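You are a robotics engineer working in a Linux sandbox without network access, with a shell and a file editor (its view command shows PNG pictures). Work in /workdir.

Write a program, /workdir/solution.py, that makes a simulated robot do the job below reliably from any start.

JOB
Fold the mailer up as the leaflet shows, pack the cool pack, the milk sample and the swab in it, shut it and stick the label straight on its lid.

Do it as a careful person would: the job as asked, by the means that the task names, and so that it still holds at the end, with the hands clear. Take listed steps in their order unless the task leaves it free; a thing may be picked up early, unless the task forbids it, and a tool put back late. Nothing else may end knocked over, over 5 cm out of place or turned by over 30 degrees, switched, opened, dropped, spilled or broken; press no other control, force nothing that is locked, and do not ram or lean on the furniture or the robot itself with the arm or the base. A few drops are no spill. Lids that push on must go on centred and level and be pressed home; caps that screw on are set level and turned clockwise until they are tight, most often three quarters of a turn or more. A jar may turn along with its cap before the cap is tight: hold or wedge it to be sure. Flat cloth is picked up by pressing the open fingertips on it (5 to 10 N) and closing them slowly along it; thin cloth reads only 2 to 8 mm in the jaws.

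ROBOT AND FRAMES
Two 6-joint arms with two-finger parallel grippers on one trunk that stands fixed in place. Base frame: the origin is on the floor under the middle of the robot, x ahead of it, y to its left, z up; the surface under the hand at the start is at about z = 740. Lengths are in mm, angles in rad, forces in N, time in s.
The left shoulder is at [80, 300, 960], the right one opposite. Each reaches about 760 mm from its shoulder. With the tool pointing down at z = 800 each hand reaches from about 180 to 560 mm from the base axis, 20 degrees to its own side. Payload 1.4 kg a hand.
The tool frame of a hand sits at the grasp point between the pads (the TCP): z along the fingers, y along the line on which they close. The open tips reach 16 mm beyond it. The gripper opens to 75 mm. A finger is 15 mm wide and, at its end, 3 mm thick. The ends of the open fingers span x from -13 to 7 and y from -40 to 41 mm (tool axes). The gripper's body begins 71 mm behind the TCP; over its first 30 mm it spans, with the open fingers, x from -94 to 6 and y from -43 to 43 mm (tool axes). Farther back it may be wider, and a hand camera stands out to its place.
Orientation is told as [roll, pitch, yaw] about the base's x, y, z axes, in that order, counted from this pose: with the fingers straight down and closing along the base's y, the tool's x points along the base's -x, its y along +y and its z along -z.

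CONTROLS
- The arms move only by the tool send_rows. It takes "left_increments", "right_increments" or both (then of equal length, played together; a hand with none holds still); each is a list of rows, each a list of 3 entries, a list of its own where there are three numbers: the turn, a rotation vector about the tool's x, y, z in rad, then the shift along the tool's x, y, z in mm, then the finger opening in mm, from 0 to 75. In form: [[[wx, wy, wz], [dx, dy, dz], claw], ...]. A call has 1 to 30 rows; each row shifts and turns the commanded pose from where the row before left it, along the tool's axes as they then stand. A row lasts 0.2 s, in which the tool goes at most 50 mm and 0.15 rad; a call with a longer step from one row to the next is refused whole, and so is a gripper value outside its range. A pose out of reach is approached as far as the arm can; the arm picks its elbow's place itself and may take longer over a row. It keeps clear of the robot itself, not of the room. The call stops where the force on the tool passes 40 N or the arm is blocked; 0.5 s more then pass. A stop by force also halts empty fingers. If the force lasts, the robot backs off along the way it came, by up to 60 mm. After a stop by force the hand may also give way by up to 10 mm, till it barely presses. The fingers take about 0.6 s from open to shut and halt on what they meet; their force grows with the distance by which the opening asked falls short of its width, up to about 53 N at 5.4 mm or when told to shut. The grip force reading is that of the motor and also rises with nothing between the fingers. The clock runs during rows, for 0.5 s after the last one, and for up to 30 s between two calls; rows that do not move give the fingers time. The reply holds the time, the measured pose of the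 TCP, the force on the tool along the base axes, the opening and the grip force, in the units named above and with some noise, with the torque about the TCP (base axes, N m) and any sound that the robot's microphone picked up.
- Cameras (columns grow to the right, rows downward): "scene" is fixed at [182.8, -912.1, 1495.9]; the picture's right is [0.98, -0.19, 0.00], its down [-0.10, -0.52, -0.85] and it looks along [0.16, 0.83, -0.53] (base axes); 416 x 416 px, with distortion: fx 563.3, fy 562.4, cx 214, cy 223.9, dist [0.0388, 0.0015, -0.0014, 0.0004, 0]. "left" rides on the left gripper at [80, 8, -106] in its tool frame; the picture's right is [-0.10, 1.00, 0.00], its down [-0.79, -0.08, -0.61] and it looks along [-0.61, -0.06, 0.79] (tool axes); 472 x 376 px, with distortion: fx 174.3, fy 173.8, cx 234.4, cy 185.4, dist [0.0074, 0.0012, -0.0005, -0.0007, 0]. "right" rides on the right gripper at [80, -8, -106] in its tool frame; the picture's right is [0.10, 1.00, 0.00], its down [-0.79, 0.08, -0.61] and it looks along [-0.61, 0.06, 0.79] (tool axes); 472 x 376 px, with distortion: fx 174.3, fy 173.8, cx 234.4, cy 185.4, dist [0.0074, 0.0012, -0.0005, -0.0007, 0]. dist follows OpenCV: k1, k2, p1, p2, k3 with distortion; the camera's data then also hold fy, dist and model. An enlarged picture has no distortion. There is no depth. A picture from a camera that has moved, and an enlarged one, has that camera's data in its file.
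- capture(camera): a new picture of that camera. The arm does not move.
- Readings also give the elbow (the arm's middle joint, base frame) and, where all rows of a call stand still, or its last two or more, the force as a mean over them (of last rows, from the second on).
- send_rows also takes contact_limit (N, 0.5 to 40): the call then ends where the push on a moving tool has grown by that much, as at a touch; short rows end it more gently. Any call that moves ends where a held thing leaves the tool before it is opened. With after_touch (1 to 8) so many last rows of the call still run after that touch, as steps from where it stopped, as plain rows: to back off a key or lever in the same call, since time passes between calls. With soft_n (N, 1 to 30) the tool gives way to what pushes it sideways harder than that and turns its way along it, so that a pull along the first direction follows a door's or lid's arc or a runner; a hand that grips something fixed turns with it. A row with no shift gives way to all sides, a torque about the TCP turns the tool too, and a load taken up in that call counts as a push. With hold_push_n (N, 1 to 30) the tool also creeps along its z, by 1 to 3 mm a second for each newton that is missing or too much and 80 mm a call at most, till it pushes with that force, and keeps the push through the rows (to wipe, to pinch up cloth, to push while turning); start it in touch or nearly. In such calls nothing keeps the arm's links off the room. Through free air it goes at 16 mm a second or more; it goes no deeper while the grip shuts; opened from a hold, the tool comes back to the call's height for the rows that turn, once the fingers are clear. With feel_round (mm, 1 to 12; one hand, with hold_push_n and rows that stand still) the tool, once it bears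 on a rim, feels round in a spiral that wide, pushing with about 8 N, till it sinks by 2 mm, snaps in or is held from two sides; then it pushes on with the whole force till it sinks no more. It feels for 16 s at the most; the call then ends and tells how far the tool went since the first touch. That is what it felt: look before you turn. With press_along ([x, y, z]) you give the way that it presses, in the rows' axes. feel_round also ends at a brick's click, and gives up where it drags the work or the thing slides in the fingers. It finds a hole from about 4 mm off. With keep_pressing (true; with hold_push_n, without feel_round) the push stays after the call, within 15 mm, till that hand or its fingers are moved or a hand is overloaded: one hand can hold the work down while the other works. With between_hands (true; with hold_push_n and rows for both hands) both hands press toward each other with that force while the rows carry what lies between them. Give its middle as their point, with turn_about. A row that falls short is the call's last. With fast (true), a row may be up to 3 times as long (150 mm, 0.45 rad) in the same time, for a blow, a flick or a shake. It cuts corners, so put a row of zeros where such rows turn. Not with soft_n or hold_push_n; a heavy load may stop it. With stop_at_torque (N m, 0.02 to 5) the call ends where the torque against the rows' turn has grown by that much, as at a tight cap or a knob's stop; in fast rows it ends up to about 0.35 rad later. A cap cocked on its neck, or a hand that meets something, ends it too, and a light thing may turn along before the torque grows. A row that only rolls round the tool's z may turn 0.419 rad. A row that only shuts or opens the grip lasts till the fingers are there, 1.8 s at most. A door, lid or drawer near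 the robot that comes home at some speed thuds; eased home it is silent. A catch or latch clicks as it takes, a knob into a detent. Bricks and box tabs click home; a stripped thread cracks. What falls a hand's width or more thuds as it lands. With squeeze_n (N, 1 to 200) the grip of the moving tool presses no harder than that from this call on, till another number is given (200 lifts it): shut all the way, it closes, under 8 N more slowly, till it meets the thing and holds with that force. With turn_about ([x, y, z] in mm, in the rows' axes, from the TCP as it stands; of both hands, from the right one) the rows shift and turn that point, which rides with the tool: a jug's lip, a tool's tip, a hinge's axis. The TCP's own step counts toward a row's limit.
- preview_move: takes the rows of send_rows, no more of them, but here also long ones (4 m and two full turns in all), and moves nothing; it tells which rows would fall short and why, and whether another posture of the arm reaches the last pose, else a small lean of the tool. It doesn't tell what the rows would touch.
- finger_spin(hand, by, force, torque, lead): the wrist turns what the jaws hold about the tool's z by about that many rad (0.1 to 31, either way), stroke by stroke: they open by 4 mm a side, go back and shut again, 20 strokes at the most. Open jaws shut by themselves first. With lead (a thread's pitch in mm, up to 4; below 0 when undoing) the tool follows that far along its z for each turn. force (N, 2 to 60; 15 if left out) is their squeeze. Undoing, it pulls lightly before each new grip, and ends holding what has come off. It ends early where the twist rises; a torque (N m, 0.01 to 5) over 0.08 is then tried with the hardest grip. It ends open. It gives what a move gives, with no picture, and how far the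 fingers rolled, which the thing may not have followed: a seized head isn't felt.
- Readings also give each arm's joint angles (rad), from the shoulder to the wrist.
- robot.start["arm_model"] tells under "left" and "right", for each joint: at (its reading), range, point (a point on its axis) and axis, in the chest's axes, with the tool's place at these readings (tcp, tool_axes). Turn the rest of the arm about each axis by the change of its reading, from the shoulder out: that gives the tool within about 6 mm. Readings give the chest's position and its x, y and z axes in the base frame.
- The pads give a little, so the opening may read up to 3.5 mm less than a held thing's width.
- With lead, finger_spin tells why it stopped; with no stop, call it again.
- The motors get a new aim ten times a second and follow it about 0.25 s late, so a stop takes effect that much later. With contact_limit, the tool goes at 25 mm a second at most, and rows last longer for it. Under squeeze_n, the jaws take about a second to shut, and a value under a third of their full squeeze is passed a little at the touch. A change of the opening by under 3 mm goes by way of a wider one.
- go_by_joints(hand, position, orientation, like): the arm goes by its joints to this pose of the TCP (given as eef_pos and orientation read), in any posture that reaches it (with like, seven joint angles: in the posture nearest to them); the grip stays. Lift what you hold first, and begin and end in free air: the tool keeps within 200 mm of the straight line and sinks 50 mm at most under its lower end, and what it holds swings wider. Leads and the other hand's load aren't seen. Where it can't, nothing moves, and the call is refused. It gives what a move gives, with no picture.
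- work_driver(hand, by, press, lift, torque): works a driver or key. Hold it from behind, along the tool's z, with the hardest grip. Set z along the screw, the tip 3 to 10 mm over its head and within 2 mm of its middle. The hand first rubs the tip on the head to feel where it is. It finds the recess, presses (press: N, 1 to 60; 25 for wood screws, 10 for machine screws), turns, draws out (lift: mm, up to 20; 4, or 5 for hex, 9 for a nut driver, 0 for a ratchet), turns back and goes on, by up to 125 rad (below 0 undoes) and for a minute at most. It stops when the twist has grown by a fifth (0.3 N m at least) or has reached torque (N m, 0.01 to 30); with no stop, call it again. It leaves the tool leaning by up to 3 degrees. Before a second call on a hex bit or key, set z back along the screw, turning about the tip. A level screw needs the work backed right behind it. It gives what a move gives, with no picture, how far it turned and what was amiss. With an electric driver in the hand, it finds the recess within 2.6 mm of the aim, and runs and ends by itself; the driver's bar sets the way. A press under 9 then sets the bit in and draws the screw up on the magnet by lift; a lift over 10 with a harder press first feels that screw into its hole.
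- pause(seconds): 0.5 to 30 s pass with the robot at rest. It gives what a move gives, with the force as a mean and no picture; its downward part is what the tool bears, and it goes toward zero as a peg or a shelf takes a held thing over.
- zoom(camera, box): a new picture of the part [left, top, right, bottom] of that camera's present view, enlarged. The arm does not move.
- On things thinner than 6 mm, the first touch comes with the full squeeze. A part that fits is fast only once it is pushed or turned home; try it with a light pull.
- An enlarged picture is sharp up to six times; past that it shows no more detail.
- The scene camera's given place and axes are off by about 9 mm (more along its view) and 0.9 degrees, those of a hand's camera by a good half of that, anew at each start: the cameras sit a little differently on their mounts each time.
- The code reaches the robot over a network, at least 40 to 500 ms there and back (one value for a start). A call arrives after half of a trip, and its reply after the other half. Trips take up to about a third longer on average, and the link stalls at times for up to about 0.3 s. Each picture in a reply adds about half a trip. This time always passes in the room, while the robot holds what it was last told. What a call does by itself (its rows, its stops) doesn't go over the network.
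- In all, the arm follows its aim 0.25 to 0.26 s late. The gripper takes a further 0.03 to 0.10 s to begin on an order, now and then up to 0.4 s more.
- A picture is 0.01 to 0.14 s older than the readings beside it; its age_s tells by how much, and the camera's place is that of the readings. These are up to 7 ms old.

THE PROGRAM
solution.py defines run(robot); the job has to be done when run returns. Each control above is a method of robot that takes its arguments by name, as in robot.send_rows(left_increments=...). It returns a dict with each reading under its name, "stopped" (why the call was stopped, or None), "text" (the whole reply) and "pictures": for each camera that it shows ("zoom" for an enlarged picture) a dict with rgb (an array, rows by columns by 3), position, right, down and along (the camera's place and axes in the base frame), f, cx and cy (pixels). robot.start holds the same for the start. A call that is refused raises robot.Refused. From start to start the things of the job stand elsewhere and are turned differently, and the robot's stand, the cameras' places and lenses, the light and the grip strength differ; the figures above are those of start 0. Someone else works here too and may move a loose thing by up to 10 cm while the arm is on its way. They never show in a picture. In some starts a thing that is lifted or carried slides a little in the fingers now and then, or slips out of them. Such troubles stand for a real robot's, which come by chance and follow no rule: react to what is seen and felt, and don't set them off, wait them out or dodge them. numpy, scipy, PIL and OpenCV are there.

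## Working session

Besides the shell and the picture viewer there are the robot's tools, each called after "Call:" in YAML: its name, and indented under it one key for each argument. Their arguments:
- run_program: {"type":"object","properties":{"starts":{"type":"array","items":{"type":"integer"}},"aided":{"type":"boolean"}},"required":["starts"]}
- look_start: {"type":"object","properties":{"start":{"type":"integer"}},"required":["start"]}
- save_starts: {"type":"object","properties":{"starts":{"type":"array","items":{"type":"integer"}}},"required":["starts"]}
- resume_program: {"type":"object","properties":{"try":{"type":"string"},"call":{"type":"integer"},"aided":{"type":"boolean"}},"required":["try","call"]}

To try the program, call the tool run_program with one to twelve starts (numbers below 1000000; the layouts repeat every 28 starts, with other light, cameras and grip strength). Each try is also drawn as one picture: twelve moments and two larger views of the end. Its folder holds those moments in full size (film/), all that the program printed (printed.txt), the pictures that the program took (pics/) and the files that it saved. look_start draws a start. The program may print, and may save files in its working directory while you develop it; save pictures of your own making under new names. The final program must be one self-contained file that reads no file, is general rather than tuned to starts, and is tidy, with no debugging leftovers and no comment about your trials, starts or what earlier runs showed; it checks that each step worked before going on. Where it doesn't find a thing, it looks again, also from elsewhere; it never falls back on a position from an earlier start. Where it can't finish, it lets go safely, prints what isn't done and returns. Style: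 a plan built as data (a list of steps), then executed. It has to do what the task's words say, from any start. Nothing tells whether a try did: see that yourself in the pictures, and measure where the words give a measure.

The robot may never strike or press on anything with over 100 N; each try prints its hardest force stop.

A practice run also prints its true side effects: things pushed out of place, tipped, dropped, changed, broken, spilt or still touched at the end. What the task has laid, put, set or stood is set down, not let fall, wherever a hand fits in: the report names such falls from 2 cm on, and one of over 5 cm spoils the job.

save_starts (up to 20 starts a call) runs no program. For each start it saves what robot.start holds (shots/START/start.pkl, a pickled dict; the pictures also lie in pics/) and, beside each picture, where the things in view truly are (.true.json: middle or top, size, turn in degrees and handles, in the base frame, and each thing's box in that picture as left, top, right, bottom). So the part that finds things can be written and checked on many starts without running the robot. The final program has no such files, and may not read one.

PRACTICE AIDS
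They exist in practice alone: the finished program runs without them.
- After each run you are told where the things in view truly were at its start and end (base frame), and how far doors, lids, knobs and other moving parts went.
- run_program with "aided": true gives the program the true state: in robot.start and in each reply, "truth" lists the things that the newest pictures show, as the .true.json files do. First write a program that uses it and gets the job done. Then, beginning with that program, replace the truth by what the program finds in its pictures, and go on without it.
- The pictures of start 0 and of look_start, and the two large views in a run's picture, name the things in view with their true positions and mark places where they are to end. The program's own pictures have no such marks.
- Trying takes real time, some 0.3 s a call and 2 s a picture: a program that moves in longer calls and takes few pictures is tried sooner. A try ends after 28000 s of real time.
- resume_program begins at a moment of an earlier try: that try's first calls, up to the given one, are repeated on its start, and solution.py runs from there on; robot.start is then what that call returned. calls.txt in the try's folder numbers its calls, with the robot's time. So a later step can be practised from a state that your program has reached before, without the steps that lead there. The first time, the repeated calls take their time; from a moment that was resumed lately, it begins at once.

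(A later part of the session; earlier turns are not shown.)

Call:
run_program:
  starts: [143,144,145,146,148,149,154,158,159,161,162,163]
  aided: true

```text
start 143: the program ran to its end; ended at 1142 s after 686 calls; force stops 0; side effects: none; picture: runs/094_start143/film.png
truly, at the start (base frame, mm): mailer middle [379.0, -66.0, 741.0], turned -82.0 degrees; cool pack middle [646.0, 135.0, 750.0], turned 62.0 degrees; mailer inside top [383.0, -65.0, 743.0], turned -82.0 degrees; milk sample middle [523.0, 244.0, 757.0], turned 78.0 degrees; swab middle [424.0, 240.0, 748.0], turned 92.0 degrees; label middle [467.0, -400.0, 815.0], turned -55.0 degrees; mailer right outer wall middle [395.0, -186.0, 741.0], turned to -0.0 degrees (shut 90.0, open 0.0); mailer right front ear middle [306.0, -190.0, 741.0], turned to -0.0 degrees (shut 90.0, open 0.0); mailer left inner wall middle [354.0, 121.0, 741.0], turned to 0.0 degrees (shut 90.0, open 0.0); mailer right wall top middle [399.0, -220.0, 741.0], turned to 0.0 degrees (shut 90.0, open 0.0); mailer left wall top middle [359.0, 88.0, 741.0], turned to 0.0 degrees (shut 90.0, open 0.0); mailer right inner wall middle [404.0, -253.0, 741.0], turned to 0.0 degrees (shut 90.0, open 0.0); mailer left outer wall middle [363.0, 55.0, 741.0], turned to -0.0 degrees (shut 90.0, open 0.0); mailer front wall middle [291.0, -77.0, 741.0], turned to 0.0 degrees (shut 90.0, open 0.0); mailer right back ear middle [481.0, -167.0, 741.0], turned to 0.0 degrees (shut 90.0, open 0.0); mailer left back ear middle [452.0, 59.0, 741.0], turned to 0.0 degrees (shut 90.0, open 0.0)
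truly, at the end (base frame, mm): mailer middle [379.0, -3.0, 741.0], turned -69.0 degrees; cool pack middle [386.0, -34.0, 753.0], turned -158.0 degrees; mailer inside top [382.0, -1.0, 743.0], turned -69.0 degrees; milk sample middle [357.0, 30.0, 760.0], turned 98.0 degrees; swab middle [386.0, -24.0, 771.0], turned -19.0 degrees; label middle [382.0, -19.0, 801.0], turned -69.0 degrees; label feeder middle [498.0, -378.0, 777.0], turned -55.0 degrees; mailer left wall top middle [347.0, 79.0, 803.0], turned to 85.3 degrees (shut 90.0, open 0.0); mailer right wall top middle [410.0, -85.0, 803.0], turned to 85.5 degrees (shut 90.0, open 0.0); mailer right front ear middle [378.0, -97.0, 772.0], turned to 89.5 degrees (shut 90.0, open 0.0); mailer left back ear middle [381.0, 92.0, 773.0], turned to 89.5 degrees (shut 90.0, open 0.0); mailer left outer wall middle [346.0, 82.0, 772.0], turned to 89.5 degrees (shut 90.0, open 0.0); mailer left lid wing middle [358.0, 73.0, 777.0], turned to 92.7 degrees (shut 90.0, open 0.0); mailer left inner wall middle [348.0, 75.0, 773.0], turned to 94.0 degrees (shut 90.0, open 0.0); mailer right outer wall middle [412.0, -88.0, 772.0], turned to 89.5 degrees (shut 90.0, open 0.0); mailer right inner wall middle [409.0, -81.0, 773.0], turned to 93.9 degrees (shut 90.0, open 0.0)
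truly, parts that move: mailer right outer wall turns from 90 (shut) to 0 (open) degrees: -0 at the start, -0 to 90.4 on the way, 89.5 at the end; mailer right front ear turns from 90 (shut) to 0 (open) degrees: -0 at the start, -34.4 to 153.8 on the way, 89.5 at the end; mailer left inner wall turns from 90 (shut) to 0 (open) degrees: 0 at the start, 0 to 100.4 on the way, 94 at the end; mailer right wall top turns from 90 (shut) to 0 (open) degrees: 0 at the start, 0 to 95.9 on the way, 85.5 at the end; mailer left wall top turns from 90 (shut) to 0 (open) degrees: 0 at the start, -0.2 to 90.2 on the way, 85.3 at the end; mailer right inner wall turns from 90 (shut) to 0 (open) degrees: 0 at the start, 0 to 99 on the way, 93.9 at the end; mailer left outer wall turns from 90 (shut) to 0 (open) degrees: -0 at the start, -0 to 90.8 on the way, 89.5 at the end; mailer front wall turns from 90 (shut) to 0 (open) degrees: 0 at the start, 0 to 148.5 on the way, 86 at the end

start 144: the program ran to its end; ended at 1591 s after 2376 calls; force stops 1, the hardest at 54 N; side effects: none; picture: runs/094_start144/film.png
truly, at the start (base frame, mm): mailer middle [255.0, 9.0, 741.0], turned -81.0 degrees; cool pack middle [357.0, 257.0, 750.0], turned 172.0 degrees; mailer inside top [259.0, 10.0, 743.0], turned -81.0 degrees; milk sample middle [493.0, 211.0, 757.0], turned -135.0 degrees; swab middle [452.0, 363.0, 748.0], turned 145.0 degrees; label middle [485.0, -282.0, 815.0], turned -130.0 degrees; mailer right outer wall middle [273.0, -111.0, 741.0], turned to -0.0 degrees (shut 90.0, open 0.0); mailer back wall middle [343.0, 23.0, 741.0], turned to -0.0 degrees (shut 90.0, open 0.0); mailer right back ear middle [359.0, -90.0, 741.0], turned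 to 0.0 degrees (shut 90.0, open 0.0); mailer right wall top middle [278.0, -144.0, 741.0], turned to 0.0 degrees (shut 90.0, open 0.0); mailer front wall middle [167.0, -4.0, 741.0], turned to 0.0 degrees (shut 90.0, open 0.0); mailer right front ear middle [185.0, -116.0, 741.0], turned to -0.0 degrees (shut 90.0, open 0.0); mailer right inner wall middle [283.0, -177.0, 741.0], turned to 0.0 degrees (shut 90.0, open 0.0); mailer left outer wall middle [237.0, 129.0, 741.0], turned to -0.0 degrees (shut 90.0, open 0.0); mailer lid middle [430.0, 36.0, 741.0], turned to -0.0 degrees (shut 90.0, open 0.0); mailer right lid wing middle [447.0, -65.0, 741.0], turned to 0.0 degrees (shut 90.0, open 0.0)
truly, at the end (base frame, mm): mailer middle [371.0, 51.0, 742.0], turned -57.0 degrees; cool pack middle [310.0, 338.0, 750.0], turned -180.0 degrees; mailer inside top [374.0, 53.0, 743.0], turned -57.0 degrees; milk sample middle [571.0, 342.0, 757.0], turned -133.0 degrees; swab middle [452.0, 363.0, 748.0], turned 145.0 degrees; label middle [485.0, -282.0, 815.0], turned -130.0 degrees; mailer right inner wall middle [473.0, -108.0, 742.0], turned to 0.2 degrees (shut 90.0, open 0.0); mailer right wall top middle [455.0, -80.0, 742.0], turned to 1.2 degrees (shut 90.0, open 0.0); mailer right back ear middle [507.0, 3.0, 742.0], turned to 0.4 degrees (shut 90.0, open 0.0); mailer right outer wall middle [437.0, -51.0, 741.0], turned to 0.0 degrees (shut 90.0, open 0.0); mailer right lid wing middle [576.0, 62.0, 742.0], turned to 0.2 degrees (shut 90.0, open 0.0); mailer right front ear middle [359.0, -92.0, 742.0], turned to 0.4 degrees (shut 90.0, open 0.0); mailer back wall middle [446.0, 100.0, 742.0], turned to -0.0 degrees (shut 90.0, open 0.0); mailer lid middle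 [520.0, 147.0, 742.0], turned to 0.0 degrees (shut 90.0, open 0.0); mailer front wall middle [296.0, 2.0, 742.0], turned to 0.4 degrees (shut 90.0, open 0.0); mailer left back ear middle [383.0, 194.0, 742.0], turned to 0.0 degrees (shut 90.0, open 0.0)
truly, parts that move: mailer right outer wall turns from 90 (shut) to 0 (open) degrees: -0 at the start, -0 to -0 on the way, 0 at the end; mailer back wall turns from 90 (shut) to 0 (open) degrees: -0 at the start, -0 to -0 on the way, -0 at the end; mailer right back ear turns from 90 (shut) to 0 (open) degrees: 0 at the start, 0 to 0.4 on the way, 0.4 at the end; mailer right wall top turns from 90 (shut) to 0 (open) degrees: 0 at the start, 0 to 1.4 on the way, 1.2 at the end; mailer front wall turns from 90 (shut) to 0 (open) degrees: 0 at the start, 0 to 0.4 on the way, 0.4 at the end; mailer right front ear turns from 90 (shut) to 0 (open) degrees: -0 at the start, -0 to 0.4 on the way, 0.4 at the end; mailer right inner wall turns from 90 (shut) to 0 (open) degrees: 0 at the start, 0 to 0.2 on the way, 0.2 at the end; mailer left outer wall turns from 90 (shut) to 0 (open) degrees: -0 at the start, -0.1 to -0 on the way, -0 at the end

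start 145: the program ran to its end; ended at 923 s after 535 calls; force stops 2, the hardest at 56 N; side effects: none; picture: runs/094_start145/film.png
truly, at the start (base frame, mm): mailer middle [282.0, -75.0, 741.0], turned -105.0 degrees; cool pack middle [324.0, 280.0, 750.0], turned 146.0 degrees; mailer inside top [285.0, -76.0, 743.0], turned -105.0 degrees; milk sample middle [455.0, 128.0, 757.0], turned -32.0 degrees; swab middle [527.0, 182.0, 748.0], turned 89.0 degrees; label middle [415.0, -405.0, 815.0], turned -115.0 degrees; mailer back wall middle [368.0, -97.0, 741.0], turned to -0.0 degrees (shut 90.0, open 0.0); mailer left inner wall middle [329.0, 108.0, 741.0], turned to 0.0 degrees (shut 90.0, open 0.0); mailer right back ear middle [338.0, -207.0, 741.0], turned to 0.0 degrees (shut 90.0, open 0.0); mailer left wall top middle [321.0, 76.0, 741.0], turned to 0.0 degrees (shut 90.0, open 0.0); mailer right outer wall middle [251.0, -192.0, 741.0], turned to -0.0 degrees (shut 90.0, open 0.0); mailer front wall middle [195.0, -52.0, 741.0], turned to 0.0 degrees (shut 90.0, open 0.0); mailer right wall top middle [242.0, -225.0, 741.0], turned to 0.0 degrees (shut 90.0, open 0.0); mailer left outer wall middle [312.0, 43.0, 741.0], turned to -0.0 degrees (shut 90.0, open 0.0); mailer lid middle [453.0, -120.0, 741.0], turned to -0.0 degrees (shut 90.0, open 0.0); mailer left back ear middle [396.0, 13.0, 741.0], turned to 0.0 degrees (shut 90.0, open 0.0)
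truly, at the end (base frame, mm): mailer middle [365.0, 89.0, 782.0], turned -107.0 degrees; cool pack middle [490.0, 387.0, 750.0], turned 178.0 degrees; mailer inside top [369.0, 88.0, 781.0], turned -107.0 degrees; milk sample middle [275.0, 393.0, 757.0], turned -32.0 degrees; swab middle [487.0, 259.0, 748.0], turned 172.0 degrees; label middle [415.0, -405.0, 815.0], turned -115.0 degrees; mailer left front ear middle [385.0, 177.0, 837.0], turned to 81.9 degrees (shut 90.0, open 0.0); mailer left inner wall middle [427.0, 266.0, 794.0], turned to 15.3 degrees (shut 90.0, open 0.0); mailer left wall top middle [412.0, 237.0, 786.0], turned to 1.7 degrees (shut 90.0, open 0.0); mailer left outer wall middle [401.0, 205.0, 785.0], turned to 0.9 degrees (shut 90.0, open 0.0); mailer front wall middle [336.0, 97.0, 848.0], turned to 76.8 degrees (shut 90.0, open 0.0); label feeder middle [450.0, -421.0, 777.0], turned -115.0 degrees; mailer left back ear middle [461.0, 152.0, 771.0], turned to 88.9 degrees (shut 90.0, open 0.0); mailer right inner wall middle [374.0, -51.0, 837.0], turned to 15.7 degrees (shut 90.0, open 0.0); mailer right wall top middle [351.0, -51.0, 812.0], turned to 46.5 degrees (shut 90.0, open 0.0); mailer right front ear middle [332.0, 9.0, 833.0], turned to 93.6 degrees (shut 90.0, open 0.0)
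truly, parts that move: mailer back wall turns from 90 (shut) to 0 (open) degrees: -0 at the start, -0 to 89.2 on the way, 89.2 at the end; mailer left inner wall turns from 90 (shut) to 0 (open) degrees: 0 at the start, 0 to 37.9 on the way, 15.3 at the end; mailer right back ear turns from 90 (shut) to 0 (open) degrees: 0 at the start, 0 to 151.4 on the way, 89.1 at the end; mailer left wall top turns from 90 (shut) to 0 (open) degrees: 0 at the start, 0 to 15.1 on the way, 1.7 at the end; mailer right outer wall turns from 90 (shut) to 0 (open) degrees: -0 at the start, -0 to 91.1 on the way, 40.8 at the end; mailer front wall turns from 90 (shut) to 0 (open) degrees: 0 at the start, 0 to 148.1 on the way, 76.8 at the end; mailer right wall top turns from 90 (shut) to 0 (open) degrees: 0 at the start, 0 to 97.4 on the way, 46.5 at the end; mailer left outer wall turns from 90 (shut) to 0 (open) degrees: -0 at the start, -0 to 1.2 on the way, 0.9 at the end

start 146: the program ran to its end; ended at 1311 s after 705 calls; force stops 0; side effects: none; picture: runs/094_start146/film.png
truly, at the start (base frame, mm): mailer middle [362.0, -112.0, 741.0], turned -96.0 degrees; cool pack middle [634.0, 198.0, 750.0], turned -19.0 degrees; mailer inside top [366.0, -112.0, 743.0], turned -96.0 degrees; milk sample middle [412.0, 162.0, 757.0], turned -158.0 degrees; swab middle [519.0, 92.0, 748.0], turned 176.0 degrees; label middle [374.0, -502.0, 815.0], turned -61.0 degrees; mailer left front ear middle [285.0, 10.0, 741.0], turned to -0.0 degrees (shut 90.0, open 0.0); mailer right outer wall middle [350.0, -232.0, 741.0], turned to -0.0 degrees (shut 90.0, open 0.0); mailer right wall top middle [347.0, -266.0, 741.0], turned to 0.0 degrees (shut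 90.0, open 0.0); mailer left wall top middle [377.0, 43.0, 741.0], turned to 0.0 degrees (shut 90.0, open 0.0); mailer left inner wall middle [380.0, 76.0, 741.0], turned to 0.0 degrees (shut 90.0, open 0.0); mailer right front ear middle [263.0, -216.0, 741.0], turned to -0.0 degrees (shut 90.0, open 0.0); mailer left outer wall middle [374.0, 9.0, 741.0], turned to -0.0 degrees (shut 90.0, open 0.0); mailer right inner wall middle [343.0, -299.0, 741.0], turned to 0.0 degrees (shut 90.0, open 0.0); mailer right back ear middle [438.0, -233.0, 741.0], turned to 0.0 degrees (shut 90.0, open 0.0); mailer front wall middle [273.0, -103.0, 741.0], turned to 0.0 degrees (shut 90.0, open 0.0)
truly, at the end (base frame, mm): mailer middle [387.0, -2.0, 741.0], turned -73.0 degrees; cool pack middle [396.0, -24.0, 753.0], turned 18.0 degrees; mailer inside top [391.0, -1.0, 743.0], turned -73.0 degrees; milk sample middle [368.0, 34.0, 760.0], turned -140.0 degrees; swab middle [395.0, -17.0, 771.0], turned 154.0 degrees; label middle [391.0, -14.0, 801.0], turned -73.0 degrees; mailer left wall top middle [361.0, 82.0, 803.0], turned to 85.3 degrees (shut 90.0, open 0.0); label feeder middle [407.0, -484.0, 777.0], turned -61.0 degrees; mailer right wall top middle [412.0, -86.0, 803.0], turned to 86.3 degrees (shut 90.0, open 0.0); mailer left outer wall middle [360.0, 85.0, 772.0], turned to 89.5 degrees (shut 90.0, open 0.0); mailer left back ear middle [396.0, 92.0, 773.0], turned to 89.5 degrees (shut 90.0, open 0.0); mailer right front ear middle [378.0, -96.0, 773.0], turned to 89.5 degrees (shut 90.0, open 0.0); mailer left inner wall middle [362.0, 78.0, 773.0], turned to 94.0 degrees (shut 90.0, open 0.0); mailer left lid wing middle [372.0, 75.0, 777.0], turned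 to 92.4 degrees (shut 90.0, open 0.0); mailer left front ear middle [328.0, 72.0, 773.0], turned to 89.5 degrees (shut 90.0, open 0.0); mailer right outer wall middle [413.0, -89.0, 772.0], turned to 89.5 degrees (shut 90.0, open 0.0)
truly, parts that move: mailer left front ear turns from 90 (shut) to 0 (open) degrees: -0 at the start, -39.6 to 149.1 on the way, 89.5 at the end; mailer right outer wall turns from 90 (shut) to 0 (open) degrees: -0 at the start, -0 to 90.5 on the way, 89.5 at the end; mailer right wall top turns from 90 (shut) to 0 (open) degrees: 0 at the start, -1.1 to 92.5 on the way, 86.3 at the end; mailer left wall top turns from 90 (shut) to 0 (open) degrees: 0 at the start, 0 to 91.5 on the way, 85.3 at the end; mailer left inner wall turns from 90 (shut) to 0 (open) degrees: 0 at the start, 0 to 100.1 on the way, 94 at the end; mailer right front ear turns from 90 (shut) to 0 (open) degrees: -0 at the start, -39.6 to 158.5 on the way, 89.5 at the end; mailer left outer wall turns from 90 (shut) to 0 (open) degrees: -0 at the start, -0 to 90.5 on the way, 89.5 at the end; mailer right inner wall turns from 90 (shut) to 0 (open) degrees: 0 at the start, -0.2 to 113.2 on the way, 93 at the end

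start 148: the program ran to its end; ended at 846 s after 465 calls; force stops 2, the hardest at 48 N; side effects: none; picture: runs/094_start148/film.png
truly, at the start (base frame, mm): mailer middle [426.0, -51.0, 741.0], turned -74.0 degrees; cool pack middle [396.0, 345.0, 750.0], turned -152.0 degrees; mailer inside top [430.0, -49.0, 743.0], turned -74.0 degrees; milk sample middle [537.0, 232.0, 757.0], turned 118.0 degrees; swab middle [637.0, 262.0, 748.0], turned 77.0 degrees; label middle [398.0, -356.0, 815.0], turned -109.0 degrees; black lead middle [388.0, -530.0, 743.0]; label feeder middle [434.0, -369.0, 777.0], turned -109.0 degrees; red lead middle [388.0, -640.0, 743.0]; black plug middle [507.0, -496.0, 746.0], turned -90.0 degrees; black plug middle [507.0, -564.0, 746.0], turned -90.0 degrees; red plug middle [507.0, -674.0, 746.0], turned -90.0 degrees; battery pack middle [495.0, -770.0, 811.0], turned -90.0 degrees; mailer right inner wall middle [478.0, -232.0, 741.0], turned to 0.0 degrees (shut 90.0, open 0.0); mailer right front ear middle [372.0, -184.0, 741.0], turned to -0.0 degrees (shut 90.0, open 0.0); mailer right wall top middle [469.0, -200.0, 741.0], turned to 0.0 degrees (shut 90.0, open 0.0)
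truly, at the end (base frame, mm): mailer middle [377.0, 72.0, 783.0], turned -103.0 degrees; cool pack middle [396.0, 345.0, 750.0], turned -152.0 degrees; mailer inside top [381.0, 71.0, 781.0], turned -103.0 degrees; milk sample middle [537.0, 232.0, 757.0], turned 118.0 degrees; swab middle [637.0, 262.0, 748.0], turned 77.0 degrees; label middle [398.0, -356.0, 815.0], turned -109.0 degrees; mailer left inner wall middle [426.0, 253.0, 791.0], turned to 17.7 degrees (shut 90.0, open 0.0); mailer left front ear middle [394.0, 159.0, 830.0], turned to 87.6 degrees (shut 90.0, open 0.0); mailer left wall top middle [412.0, 224.0, 784.0], turned to -0.0 degrees (shut 90.0, open 0.0); mailer left outer wall middle [405.0, 191.0, 784.0], turned to 0.3 degrees (shut 90.0, open 0.0); label feeder middle [434.0, -369.0, 777.0], turned -109.0 degrees; mailer front wall middle [355.0, 77.0, 848.0], turned to 85.5 degrees (shut 90.0, open 0.0); mailer right inner wall middle [408.0, -56.0, 842.0], turned to 6.0 degrees (shut 90.0, open 0.0); mailer left back ear middle [466.0, 142.0, 768.0], turned to 88.6 degrees (shut 90.0, open 0.0); mailer right wall top middle [384.0, -61.0, 819.0], turned to 50.4 degrees (shut 90.0, open 0.0); mailer right outer wall middle [369.0, -39.0, 800.0], turned to 51.6 degrees (shut 90.0, open 0.0)
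truly, parts that move: mailer right inner wall turns from 90 (shut) to 0 (open) degrees: 0 at the start, 0 to 18 on the way, 6 at the end; mailer right front ear turns from 90 (shut) to 0 (open) degrees: -0 at the start, -27.9 to 155.1 on the way, 91.5 at the end; mailer right wall top turns from 90 (shut) to 0 (open) degrees: 0 at the start, 0 to 91.7 on the way, 50.4 at the end; mailer right outer wall turns from 90 (shut) to 0 (open) degrees: -0 at the start, -0 to 91.1 on the way, 51.6 at the end; mailer front wall turns from 90 (shut) to 0 (open) degrees: 0 at the start, 0 to 147 on the way, 85.5 at the end; mailer right back ear turns from 90 (shut) to 0 (open) degrees: 0 at the start, 0 to 148.1 on the way, 87.3 at the end; mailer left inner wall turns from 90 (shut) to 0 (open) degrees: 0 at the start, 0 to 42.5 on the way, 17.7 at the end; mailer left wall top turns from 90 (shut) to 0 (open) degrees: 0 at the start, -0.2 to 14.7 on the way, -0 at the end

start 149: the program ran to its end; ended at 1506 s after 713 calls; force stops 0; side effects: none; picture: runs/094_start149/film.png
truly, at the start (base frame, mm): mailer middle [465.0, 16.0, 741.0], turned -123.0 degrees; cool pack middle [479.0, 372.0, 750.0], turned -139.0 degrees; mailer inside top [468.0, 14.0, 743.0], turned -123.0 degrees; milk sample middle [368.0, 216.0, 757.0], turned 20.0 degrees; swab middle [675.0, 188.0, 748.0], turned -82.0 degrees; label middle [496.0, -417.0, 815.0], turned -81.0 degrees; mailer right inner wall middle [363.0, -143.0, 741.0], turned to 0.0 degrees (shut 90.0, open 0.0); mailer right wall top middle [381.0, -115.0, 741.0], turned to 0.0 degrees (shut 90.0, open 0.0); mailer right front ear middle [329.0, -32.0, 741.0], turned to -0.0 degrees (shut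 90.0, open 0.0); mailer right outer wall middle [399.0, -86.0, 741.0], turned to -0.0 degrees (shut 90.0, open 0.0); mailer left front ear middle [452.0, 159.0, 741.0], turned to -0.0 degrees (shut 90.0, open 0.0); mailer right back ear middle [478.0, -127.0, 741.0], turned to 0.0 degrees (shut 90.0, open 0.0); mailer front wall middle [390.0, 64.0, 741.0], turned to 0.0 degrees (shut 90.0, open 0.0); mailer left outer wall middle [531.0, 118.0, 741.0], turned to -0.0 degrees (shut 90.0, open 0.0); mailer back wall middle [540.0, -33.0, 741.0], turned to -0.0 degrees (shut 90.0, open 0.0); mailer left wall top middle [549.0, 147.0, 741.0], turned to 0.0 degrees (shut 90.0, open 0.0)
truly, at the end (base frame, mm): mailer middle [377.0, 20.0, 741.0], turned -93.0 degrees; cool pack middle [377.0, -5.0, 753.0], turned 177.0 degrees; mailer inside top [381.0, 20.0, 743.0], turned -93.0 degrees; milk sample middle [378.0, 64.0, 760.0], turned 14.0 degrees; swab middle [376.0, 6.0, 771.0], turned -46.0 degrees; label middle [374.0, 9.0, 801.0], turned -93.0 degrees; mailer left wall top middle [382.0, 108.0, 803.0], turned to 85.4 degrees (shut 90.0, open 0.0); mailer left front ear middle [347.0, 109.0, 772.0], turned to 89.5 degrees (shut 90.0, open 0.0); mailer left outer wall middle [382.0, 111.0, 772.0], turned to 89.5 degrees (shut 90.0, open 0.0); mailer right wall top middle [373.0, -68.0, 803.0], turned to 89.3 degrees (shut 90.0, open 0.0); mailer left inner wall middle [381.0, 104.0, 773.0], turned to 93.9 degrees (shut 90.0, open 0.0); mailer left lid wing middle [389.0, 99.0, 777.0], turned to 90.2 degrees (shut 90.0, open 0.0); mailer left back ear middle [417.0, 106.0, 773.0], turned to 89.5 degrees (shut 90.0, open 0.0); label feeder middle [534.0, -411.0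, 777.0], turned -81.0 degrees; mailer right outer wall middle [373.0, -71.0, 772.0], turned to 89.5 degrees (shut 90.0, open 0.0); mailer right front ear middle [338.0, -66.0, 772.0], turned to 89.5 degrees (shut 90.0, open 0.0)
truly, parts that move: mailer right inner wall turns from 90 (shut) to 0 (open) degrees: 0 at the start, 0 to 110.2 on the way, 90.1 at the end; mailer right wall top turns from 90 (shut) to 0 (open) degrees: 0 at the start, 0 to 98.9 on the way, 89.3 at the end; mailer right front ear turns from 90 (shut) to 0 (open) degrees: -0 at the start, -27.9 to 157.6 on the way, 89.5 at the end; mailer right outer wall turns from 90 (shut) to 0 (open) degrees: -0 at the start, -0 to 90.5 on the way, 89.5 at the end; mailer left front ear turns from 90 (shut) to 0 (open) degrees: -0 at the start, -27.9 to 148.3 on the way, 89.5 at the end; mailer right back ear turns from 90 (shut) to 0 (open) degrees: 0 at the start, 0 to 151.3 on the way, 89.5 at the end; mailer front wall turns from 90 (shut) to 0 (open) degrees: 0 at the start, 0 to 147 on the way, 85.9 at the end; mailer left outer wall turns from 90 (shut) to 0 (open) degrees: -0 at the start, -0 to 90.4 on the way, 89.5 at the end

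start 154: the program ran to its end; ended at 1487 s after 833 calls; force stops 0; side effects: none; picture: runs/094_start154/film.png
truly, at the start (base frame, mm): mailer middle [424.0, 53.0, 741.0], turned -54.0 degrees; cool pack middle [416.0, 331.0, 750.0], turned -82.0 degrees; mailer inside top [428.0, 55.0, 743.0], turned -54.0 degrees; milk sample middle [309.0, 314.0, 757.0], turned 7.0 degrees; swab middle [561.0, 375.0, 748.0], turned -41.0 degrees; label middle [512.0, -341.0, 815.0], turned -101.0 degrees; mailer left inner wall middle [312.0, 204.0, 741.0], turned to 0.0 degrees (shut 90.0, open 0.0); mailer left wall top middle [332.0, 178.0, 741.0], turned to 0.0 degrees (shut 90.0, open 0.0); mailer left outer wall middle [352.0, 150.0, 741.0], turned to -0.0 degrees (shut 90.0, open 0.0); mailer front wall middle [353.0, 0.0, 741.0], turned to 0.0 degrees (shut 90.0, open 0.0); mailer left back ear middle [428.0, 196.0, 741.0], turned to 0.0 degrees (shut 90.0, open 0.0); mailer left front ear middle [286.0, 92.0, 741.0], turned to -0.0 degrees (shut 90.0, open 0.0); mailer right front ear middle [421.0, -91.0, 741.0], turned to -0.0 degrees (shut 90.0, open 0.0); mailer left lid wing middle [507.0, 241.0, 741.0], turned to 0.0 degrees (shut 90.0, open 0.0); mailer right outer wall middle [497.0, -45.0, 741.0], turned to -0.0 degrees (shut 90.0, open 0.0); mailer back wall middle [497.0, 106.0, 741.0], turned to -0.0 degrees (shut 90.0, open 0.0)
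truly, at the end (base frame, mm): mailer middle [360.0, 17.0, 741.0], turned -91.0 degrees; cool pack middle [364.0, -11.0, 753.0], turned -180.0 degrees; mailer inside top [364.0, 17.0, 743.0], turned -91.0 degrees; swab middle [359.0, 0.0, 771.0], turned -45.0 degrees; label middle [367.0, 6.0, 802.0], turned -91.0 degrees; mailer left wall top middle [362.0, 105.0, 803.0], turned to 84.7 degrees (shut 90.0, open 0.0); mailer left front ear middle [327.0, 106.0, 773.0], turned to 89.5 degrees (shut 90.0, open 0.0); mailer left outer wall middle [362.0, 108.0, 772.0], turned to 89.5 degrees (shut 90.0, open 0.0); mailer right wall top middle [358.0, -70.0, 803.0], turned to 85.8 degrees (shut 90.0, open 0.0); mailer left inner wall middle [362.0, 101.0, 773.0], turned to 94.6 degrees (shut 90.0, open 0.0); mailer left lid wing middle [370.0, 95.0, 777.0], turned to 93.1 degrees (shut 90.0, open 0.0); mailer left back ear middle [398.0, 104.0, 773.0], turned to 89.5 degrees (shut 90.0, open 0.0); label feeder middle [549.0, -348.0, 777.0], turned -101.0 degrees; black lead middle [388.0, -480.0, 743.0]; mailer right outer wall middle [358.0, -74.0, 772.0], turned to 89.5 degrees (shut 90.0, open 0.0); mailer right front ear middle [323.0, -70.0, 773.0], turned to 89.5 degrees (shut 90.0, open 0.0)
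truly, parts that move: mailer left inner wall turns from 90 (shut) to 0 (open) degrees: 0 at the start, -0.8 to 100.2 on the way, 94.6 at the end; mailer left wall top turns from 90 (shut) to 0 (open) degrees: 0 at the start, -1.2 to 91.3 on the way, 84.7 at the end; mailer left outer wall turns from 90 (shut) to 0 (open) degrees: -0 at the start, -0 to 90.5 on the way, 89.5 at the end; mailer front wall turns from 90 (shut) to 0 (open) degrees: 0 at the start, 0 to 151.9 on the way, 85.6 at the end; mailer left back ear turns from 90 (shut) to 0 (open) degrees: 0 at the start, 0 to 147.4 on the way, 89.5 at the end; mailer left front ear turns from 90 (shut) to 0 (open) degrees: -0 at the start, -47.7 to 146.3 on the way, 89.5 at the end; mailer right front ear turns from 90 (shut) to 0 (open) degrees: -0 at the start, -47.7 to 156.1 on the way, 89.5 at the end; mailer left lid wing turns from 90 (shut) to 0 (open) degrees: 0 at the start, 0 to 158.2 on the way, 93.1 at the end

start 158: the program ran to its end; ended at 1584 s after 931 calls; force stops 2, the hardest at 46 N; side effects: none; picture: runs/094_start158/film.png
truly, at the start (base frame, mm): mailer middle [497.0, 70.0, 741.0], turned 103.0 degrees; cool pack middle [455.0, 439.0, 750.0], turned -50.0 degrees; mailer inside top [493.0, 69.0, 743.0], turned 103.0 degrees; milk sample middle [266.0, 327.0, 757.0], turned 23.0 degrees; swab middle [613.0, 325.0, 748.0], turned 83.0 degrees; label middle [524.0, -260.0, 815.0], turned -91.0 degrees; black lead middle [338.0, -480.0, 743.0]; black plug middle [457.0, -446.0, 746.0], turned -90.0 degrees; black plug middle [457.0, -514.0, 746.0], turned -90.0 degrees; red lead middle [338.0, -590.0, 743.0]; red plug middle [457.0, -556.0, 746.0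], turned -90.0 degrees; label feeder middle [562.0, -261.0, 777.0], turned -91.0 degrees; red plug middle [457.0, -624.0, 746.0], turned -90.0 degrees; battery pack middle [445.0, -720.0, 811.0], turned -90.0 degrees; mailer left lid wing middle [346.0, -68.0, 741.0], turned to 0.0 degrees (shut 90.0, open 0.0); mailer left back ear middle [436.0, -60.0, 741.0], turned to 0.0 degrees (shut 90.0, open 0.0)
truly, at the end (base frame, mm): mailer middle [369.0, 3.0, 741.0], turned -91.0 degrees; cool pack middle [370.0, -23.0, 753.0], turned 0.0 degrees; mailer inside top [373.0, 3.0, 743.0], turned -91.0 degrees; swab middle [368.0, -13.0, 771.0], turned -43.0 degrees; label middle [369.0, -11.0, 802.0], turned -91.0 degrees; mailer left wall top middle [370.0, 91.0, 803.0], turned to 89.1 degrees (shut 90.0, open 0.0); mailer right wall top middle [367.0, -85.0, 803.0], turned to 90.1 degrees (shut 90.0, open 0.0); mailer left front ear middle [335.0, 91.0, 773.0], turned to 89.5 degrees (shut 90.0, open 0.0); mailer left outer wall middle [370.0, 94.0, 772.0], turned to 89.5 degrees (shut 90.0, open 0.0); black lead middle [338.0, -480.0, 743.0]; mailer left inner wall middle [370.0, 87.0, 773.0], turned to 90.2 degrees (shut 90.0, open 0.0); black plug middle [457.0, -446.0, 746.0], turned -90.0 degrees; mailer left lid wing middle [378.0, 81.0, 777.0], turned to 92.4 degrees (shut 90.0, open 0.0); mailer left back ear middle [406.0, 90.0, 773.0], turned to 89.5 degrees (shut 90.0, open 0.0); mailer right outer wall middle [367.0, -88.0, 772.0], turned to 89.5 degrees (shut 90.0, open 0.0); mailer right front ear middle [332.0, -84.0, 773.0], turned to 89.5 degrees (shut 90.0, open 0.0)
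truly, parts that move: mailer left lid wing turns from 90 (shut) to 0 (open) degrees: 0 at the start, 0 to 157 on the way, 92.4 at the end; mailer left back ear turns from 90 (shut) to 0 (open) degrees: 0 at the start, 0 to 150.3 on the way, 89.5 at the end; mailer left inner wall turns from 90 (shut) to 0 (open) degrees: 0 at the start, -0.1 to 99 on the way, 90.2 at the end; mailer left wall top turns from 90 (shut) to 0 (open) degrees: 0 at the start, -1.6 to 89.2 on the way, 89.1 at the end; mailer left outer wall turns from 90 (shut) to 0 (open) degrees: -0 at the start, -0 to 91.4 on the way, 89.5 at the end; mailer right outer wall turns from 90 (shut) to 0 (open) degrees: -0 at the start, -0 to 91 on the way, 89.5 at the end; mailer right back ear turns from 90 (shut) to 0 (open) degrees: 0 at the start, 0 to 151.9 on the way, 89.5 at the end; mailer right wall top turns from 90 (shut) to 0 (open) degrees: 0 at the start, 0 to 98 on the way, 90.1 at the end

start 159: the program ran to its end; ended at 1351 s after 808 calls; force stops 0; side effects: none; picture: runs/094_start159/film.png
truly, at the start (base frame, mm): mailer middle [331.0, -69.0, 741.0], turned -103.0 degrees; cool pack middle [279.0, 256.0, 750.0], turned 86.0 degrees; mailer inside top [335.0, -70.0, 743.0], turned -103.0 degrees; milk sample middle [408.0, 240.0, 757.0], turned -34.0 degrees; swab middle [545.0, 205.0, 748.0], turned 131.0 degrees; label middle [421.0, -390.0, 815.0], turned -106.0 degrees; mailer left inner wall middle [373.0, 115.0, 741.0], turned to 0.0 degrees (shut 90.0, open 0.0); mailer left wall top middle [366.0, 82.0, 741.0], turned to 0.0 degrees (shut 90.0, open 0.0); mailer front wall middle [244.0, -49.0, 741.0], turned to 0.0 degrees (shut 90.0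, open 0.0); mailer right outer wall middle [304.0, -188.0, 741.0], turned to -0.0 degrees (shut 90.0, open 0.0); mailer left outer wall middle [358.0, 49.0, 741.0], turned to -0.0 degrees (shut 90.0, open 0.0); mailer back wall middle [419.0, -89.0, 741.0], turned to -0.0 degrees (shut 90.0, open 0.0); mailer left front ear middle [271.0, 61.0, 741.0], turned to -0.0 degrees (shut 90.0, open 0.0); mailer right front ear middle [220.0, -160.0, 741.0], turned to -0.0 degrees (shut 90.0, open 0.0); mailer right wall top middle [297.0, -221.0, 741.0], turned to 0.0 degrees (shut 90.0, open 0.0); mailer right back ear middle [392.0, -200.0, 741.0], turned to 0.0 degrees (shut 90.0, open 0.0)
truly, at the end (base frame, mm): mailer middle [360.0, 7.0, 741.0], turned -91.0 degrees; cool pack middle [361.0, -23.0, 753.0], turned 0.0 degrees; mailer inside top [364.0, 7.0, 743.0], turned -91.0 degrees; swab middle [359.0, -10.0, 771.0], turned 139.0 degrees; label middle [363.0, -10.0, 802.0], turned -90.0 degrees; label feeder middle [458.0, -400.0, 777.0], turned -106.0 degrees; mailer left wall top middle [361.0, 95.0, 802.0], turned to 92.2 degrees (shut 90.0, open 0.0); mailer right wall top middle [359.0, -80.0, 802.0], turned to 92.8 degrees (shut 90.0, open 0.0); mailer left front ear middle [326.0, 95.0, 773.0], turned to 89.5 degrees (shut 90.0, open 0.0); mailer left outer wall middle [361.0, 98.0, 772.0], turned to 89.5 degrees (shut 90.0, open 0.0); mailer left inner wall middle [361.0, 91.0, 772.0], turned to 87.2 degrees (shut 90.0, open 0.0); mailer left lid wing middle [368.0, 85.0, 777.0], turned to 93.8 degrees (shut 90.0, open 0.0); mailer left back ear middle [396.0, 95.0, 773.0], turned to 89.5 degrees (shut 90.0, open 0.0); mailer right outer wall middle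 [359.0, -84.0, 772.0], turned to 89.5 degrees (shut 90.0, open 0.0); mailer right front ear middle [323.0, -80.0, 773.0], turned to 89.5 degrees (shut 90.0, open 0.0); mailer right inner wall middle [359.0, -76.0, 772.0], turned to 86.6 degrees (shut 90.0, open 0.0)
truly, parts that move: mailer left inner wall turns from 90 (shut) to 0 (open) degrees: 0 at the start, 0 to 98.9 on the way, 87.2 at the end; mailer left wall top turns from 90 (shut) to 0 (open) degrees: 0 at the start, -1.6 to 92.6 on the way, 92.2 at the end; mailer front wall turns from 90 (shut) to 0 (open) degrees: 0 at the start, 0 to 148.2 on the way, 85.4 at the end; mailer right outer wall turns from 90 (shut) to 0 (open) degrees: -0 at the start, -0 to 90.5 on the way, 89.5 at the end; mailer left outer wall turns from 90 (shut) to 0 (open) degrees: -0 at the start, -0 to 90.5 on the way, 89.5 at the end; mailer back wall turns from 90 (shut) to 0 (open) degrees: -0 at the start, -0 to 91.9 on the way, 84.8 at the end; mailer left front ear turns from 90 (shut) to 0 (open) degrees: -0 at the start, -33.1 to 152 on the way, 89.5 at the end; mailer right front ear turns from 90 (shut) to 0 (open) degrees: -0 at the start, -33.1 to 152.7 on the way, 89.5 at the end

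start 161: the program ran to its end; ended at 939 s after 573 calls; force stops 3, the hardest at 51 N; side effects: none; picture: runs/094_start161/film.png
truly, at the start (base frame, mm): mailer middle [354.0, -103.0, 741.0], turned -91.0 degrees; cool pack middle [573.0, 236.0, 750.0], turned -77.0 degrees; mailer inside top [358.0, -103.0, 743.0], turned -91.0 degrees; milk sample middle [309.0, 293.0, 757.0], turned -122.0 degrees; swab middle [255.0, 163.0, 748.0], turned 90.0 degrees; label middle [533.0, -410.0, 815.0], turned -56.0 degrees; mailer right outer wall middle [351.0, -224.0, 741.0], turned to -0.0 degrees (shut 90.0, open 0.0); mailer right wall top middle [350.0, -258.0, 741.0], turned to 0.0 degrees (shut 90.0, open 0.0); mailer right front ear middle [263.0, -214.0, 741.0], turned to -0.0 degrees (shut 90.0, open 0.0); mailer right back ear middle [439.0, -219.0, 741.0], turned to 0.0 degrees (shut 90.0, open 0.0); mailer front wall middle [265.0, -101.0, 741.0], turned to 0.0 degrees (shut 90.0, open 0.0); mailer back wall middle [444.0, -105.0, 741.0], turned to -0.0 degrees (shut 90.0, open 0.0); mailer right inner wall middle [349.0, -291.0, 741.0], turned to 0.0 degrees (shut 90.0, open 0.0); mailer left inner wall middle [359.0, 86.0, 741.0], turned to 0.0 degrees (shut 90.0, open 0.0); mailer left wall top middle [358.0, 52.0, 741.0], turned to 0.0 degrees (shut 90.0, open 0.0); mailer left outer wall middle [357.0, 19.0, 741.0], turned to -0.0 degrees (shut 90.0, open 0.0)
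truly, at the end (base frame, mm): mailer middle [339.0, 82.0, 783.0], turned -102.0 degrees; cool pack middle [573.0, 236.0, 750.0], turned -77.0 degrees; mailer inside top [343.0, 81.0, 781.0], turned -102.0 degrees; milk sample middle [309.0, 293.0, 757.0], turned -122.0 degrees; swab middle [433.0, 316.0, 748.0], turned 0.0 degrees; label middle [533.0, -410.0, 815.0], turned -56.0 degrees; mailer left front ear middle [352.0, 172.0, 834.0], turned to 80.6 degrees (shut 90.0, open 0.0); mailer left inner wall middle [382.0, 264.0, 790.0], turned to 16.5 degrees (shut 90.0, open 0.0); mailer left wall top middle [370.0, 234.0, 783.0], turned to 0.0 degrees (shut 90.0, open 0.0); mailer left outer wall middle [363.0, 201.0, 783.0], turned to 0.2 degrees (shut 90.0, open 0.0); mailer front wall middle [313.0, 87.0, 849.0], turned to 79.5 degrees (shut 90.0, open 0.0); mailer left back ear middle [427.0, 154.0, 768.0], turned to 87.8 degrees (shut 90.0, open 0.0); mailer right inner wall middle [365.0, -56.0, 838.0], turned to 12.1 degrees (shut 90.0, open 0.0); mailer right wall top middle [342.0, -58.0, 815.0], turned to 47.4 degrees (shut 90.0, open 0.0); mailer right outer wall middle [330.0, -32.0, 797.0], turned to 42.7 degrees (shut 90.0, open 0.0); label feeder middle [565.0, -389.0, 777.0], turned -56.0 degrees
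truly, parts that move: mailer right outer wall turns from 90 (shut) to 0 (open) degrees: -0 at the start, -0 to 90.9 on the way, 42.7 at the end; mailer right wall top turns from 90 (shut) to 0 (open) degrees: 0 at the start, -0.1 to 99.2 on the way, 47.4 at the end; mailer right front ear turns from 90 (shut) to 0 (open) degrees: -0 at the start, -45.4 to 155.4 on the way, 91.4 at the end; mailer right back ear turns from 90 (shut) to 0 (open) degrees: 0 at the start, 0 to 150.9 on the way, 88.7 at the end; mailer front wall turns from 90 (shut) to 0 (open) degrees: 0 at the start, 0 to 151.2 on the way, 79.5 at the end; mailer back wall turns from 90 (shut) to 0 (open) degrees: -0 at the start, -0 to 91.3 on the way, 89.1 at the end; mailer right inner wall turns from 90 (shut) to 0 (open) degrees: 0 at the start, -0.1 to 38 on the way, 12.1 at the end; mailer left inner wall turns from 90 (shut) to 0 (open) degrees: 0 at the start, 0 to 40.8 on the way, 16.5 at the end

start 162: the program ran to its end; ended at 1530 s after 919 calls; force stops 0; side effects: none; picture: runs/094_start162/film.png
truly, at the start (base frame, mm): mailer middle [349.0, -43.0, 741.0], turned -87.0 degrees; cool pack middle [464.0, 271.0, 750.0], turned -148.0 degrees; mailer inside top [353.0, -42.0, 743.0], turned -87.0 degrees; milk sample middle [408.0, 378.0, 757.0], turned -151.0 degrees; swab middle [607.0, 174.0, 748.0], turned -168.0 degrees; label middle [401.0, -408.0, 815.0], turned -126.0 degrees; mailer left inner wall middle [339.0, 146.0, 741.0], turned to 0.0 degrees (shut 90.0, open 0.0); mailer left wall top middle [341.0, 112.0, 741.0], turned to 0.0 degrees (shut 90.0, open 0.0); mailer front wall middle [260.0, -47.0, 741.0], turned to -0.0 degrees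 (shut 90.0, open 0.0); mailer left outer wall middle [343.0, 79.0, 741.0], turned to -0.0 degrees (shut 90.0, open 0.0); mailer left front ear middle [255.0, 66.0, 741.0], turned to -0.0 degrees (shut 90.0, open 0.0); mailer right front ear middle [267.0, -161.0, 741.0], turned to -0.0 degrees (shut 90.0, open 0.0); mailer left back ear middle [431.0, 75.0, 741.0], turned to 0.0 degrees (shut 90.0, open 0.0); mailer right outer wall middle [355.0, -164.0, 741.0], turned to -0.0 degrees (shut 90.0, open 0.0); mailer right wall top middle [357.0, -198.0, 741.0], turned to 0.0 degrees (shut 90.0, open 0.0); mailer back wall middle [439.0, -38.0, 741.0], turned to -0.0 degrees (shut 90.0, open 0.0)
truly, at the end (base frame, mm): mailer middle [365.0, 28.0, 741.0], turned -93.0 degrees; cool pack middle [372.0, 0.0, 753.0], turned 176.0 degrees; mailer inside top [369.0, 28.0, 743.0], turned -93.0 degrees; milk sample middle [381.0, 63.0, 760.0], turned -145.0 degrees; swab middle [381.0, 11.0, 771.0], turned 129.0 degrees; label middle [401.0, -408.0, 815.0], turned -126.0 degrees; mailer left lid wing middle [424.0, 102.0, 864.0], turned to 95.3 degrees (shut 90.0, open 0.0); mailer left wall top middle [370.0, 116.0, 803.0], turned to 87.3 degrees (shut 90.0, open 0.0); label feeder middle [431.0, -430.0, 777.0], turned -126.0 degrees; mailer left front ear middle [335.0, 117.0, 773.0], turned to 89.5 degrees (shut 90.0, open 0.0); mailer left outer wall middle [370.0, 119.0, 772.0], turned to 89.5 degrees (shut 90.0, open 0.0); mailer left inner wall middle [370.0, 112.0, 773.0], turned to 92.0 degrees (shut 90.0, open 0.0); mailer left back ear middle [406.0, 113.0, 773.0], turned to 89.5 degrees (shut 90.0, open 0.0); mailer right lid wing middle [415.0, -55.0, 864.0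], turned to 89.6 degrees (shut 90.0, open 0.0); mailer right wall top middle [360.0, -60.0, 803.0], turned to 85.8 degrees (shut 90.0, open 0.0); mailer tuck flap middle [441.0, 24.0, 939.0], turned to 35.4 degrees (shut 90.0, open 0.0)
truly, parts that move: mailer left inner wall turns from 90 (shut) to 0 (open) degrees: 0 at the start, 0 to 100.8 on the way, 92 at the end; mailer left wall top turns from 90 (shut) to 0 (open) degrees: 0 at the start, -0.2 to 90.4 on the way, 87.3 at the end; mailer front wall turns from 90 (shut) to 0 (open) degrees: -0 at the start, -0 to 150.9 on the way, 85.2 at the end; mailer left outer wall turns from 90 (shut) to 0 (open) degrees: -0 at the start, -0 to 91.3 on the way, 89.5 at the end; mailer left front ear turns from 90 (shut) to 0 (open) degrees: -0 at the start, -44 to 149.3 on the way, 89.5 at the end; mailer right front ear turns from 90 (shut) to 0 (open) degrees: -0 at the start, -44 to 155.1 on the way, 89.5 at the end; mailer left back ear turns from 90 (shut) to 0 (open) degrees: 0 at the start, 0 to 150.3 on the way, 89.5 at the end; mailer right outer wall turns from 90 (shut) to 0 (open) degrees: -0 at the start, -0 to 90.6 on the way, 89.5 at the end

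start 163: the program ran to its end; ended at 1231 s after 736 calls; force stops 0; side effects: none; picture: runs/094_start163/film.png
truly, at the start (base frame, mm): mailer middle [414.0, 66.0, 741.0], turned -119.0 degrees; cool pack middle [579.0, 472.0, 750.0], turned 47.0 degrees; mailer inside top [418.0, 64.0, 743.0], turned -119.0 degrees; milk sample middle [428.0, 304.0, 757.0], turned -167.0 degrees; swab middle [635.0, 255.0, 748.0], turned -49.0 degrees; label middle [571.0, -226.0, 815.0], turned -121.0 degrees; black lead middle [388.0, -430.0, 743.0]; red lead middle [388.0, -540.0, 743.0]; black plug middle [507.0, -396.0, 746.0], turned -90.0 degrees; black plug middle [507.0, -464.0, 746.0], turned -90.0 degrees; red plug middle [507.0, -506.0, 746.0], turned -90.0 degrees; red plug middle [507.0, -574.0, 746.0], turned -90.0 degrees; mailer right inner wall middle [323.0, -99.0, 741.0], turned to 0.0 degrees (shut 90.0, open 0.0); battery pack middle [495.0, -670.0, 811.0], turned -90.0 degrees; label feeder middle [604.0, -245.0, 777.0], turned -121.0 degrees; mailer right wall top middle [339.0, -70.0, 741.0], turned to 0.0 degrees (shut 90.0, open 0.0)
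truly, at the end (base frame, mm): mailer middle [366.0, 10.0, 741.0], turned -91.0 degrees; cool pack middle [361.0, -14.0, 753.0], turned -1.0 degrees; mailer inside top [370.0, 10.0, 743.0], turned -91.0 degrees; milk sample middle [366.0, 51.0, 760.0], turned 71.0 degrees; swab middle [361.0, -2.0, 771.0], turned -44.0 degrees; label middle [366.0, -1.0, 801.0], turned -90.0 degrees; black lead middle [388.0, -430.0, 743.0]; mailer left wall top middle [367.0, 97.0, 803.0], turned to 80.7 degrees (shut 90.0, open 0.0); mailer right wall top middle [365.0, -78.0, 803.0], turned to 84.7 degrees (shut 90.0, open 0.0); mailer left outer wall middle [367.0, 101.0, 772.0], turned to 89.6 degrees (shut 90.0, open 0.0); mailer left front ear middle [332.0, 98.0, 772.0], turned to 89.5 degrees (shut 90.0, open 0.0); mailer left inner wall middle [367.0, 94.0, 774.0], turned to 98.5 degrees (shut 90.0, open 0.0); mailer left lid wing middle [375.0, 89.0, 777.0], turned to 91.5 degrees (shut 90.0, open 0.0); mailer left back ear middle [403.0, 97.0, 773.0], turned to 89.5 degrees (shut 90.0, open 0.0); black plug middle [507.0, -396.0, 746.0], turned -90.0 degrees; mailer right outer wall middle [365.0, -81.0, 772.0], turned to 89.5 degrees (shut 90.0, open 0.0)
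truly, parts that move: mailer right inner wall turns from 90 (shut) to 0 (open) degrees: 0 at the start, 0 to 98.9 on the way, 94.6 at the end; mailer right wall top turns from 90 (shut) to 0 (open) degrees: 0 at the start, -0.3 to 98.5 on the way, 84.7 at the end; mailer right back ear turns from 90 (shut) to 0 (open) degrees: 0 at the start, 0 to 153.4 on the way, 89.5 at the end; mailer right outer wall turns from 90 (shut) to 0 (open) degrees: -0 at the start, -0 to 90.5 on the way, 89.5 at the end; mailer front wall turns from 90 (shut) to 0 (open) degrees: 0 at the start, 0 to 150.2 on the way, 86 at the end; mailer left front ear turns from 90 (shut) to 0 (open) degrees: -0 at the start, -41.2 to 149.5 on the way, 89.5 at the end; mailer left outer wall turns from 90 (shut) to 0 (open) degrees: -0 at the start, -11.4 to 90.5 on the way, 89.6 at the end; mailer right front ear turns from 90 (shut) to 0 (open) degrees: -0 at the start, -41.2 to 155.2 on the way, 89.5 at the end
```

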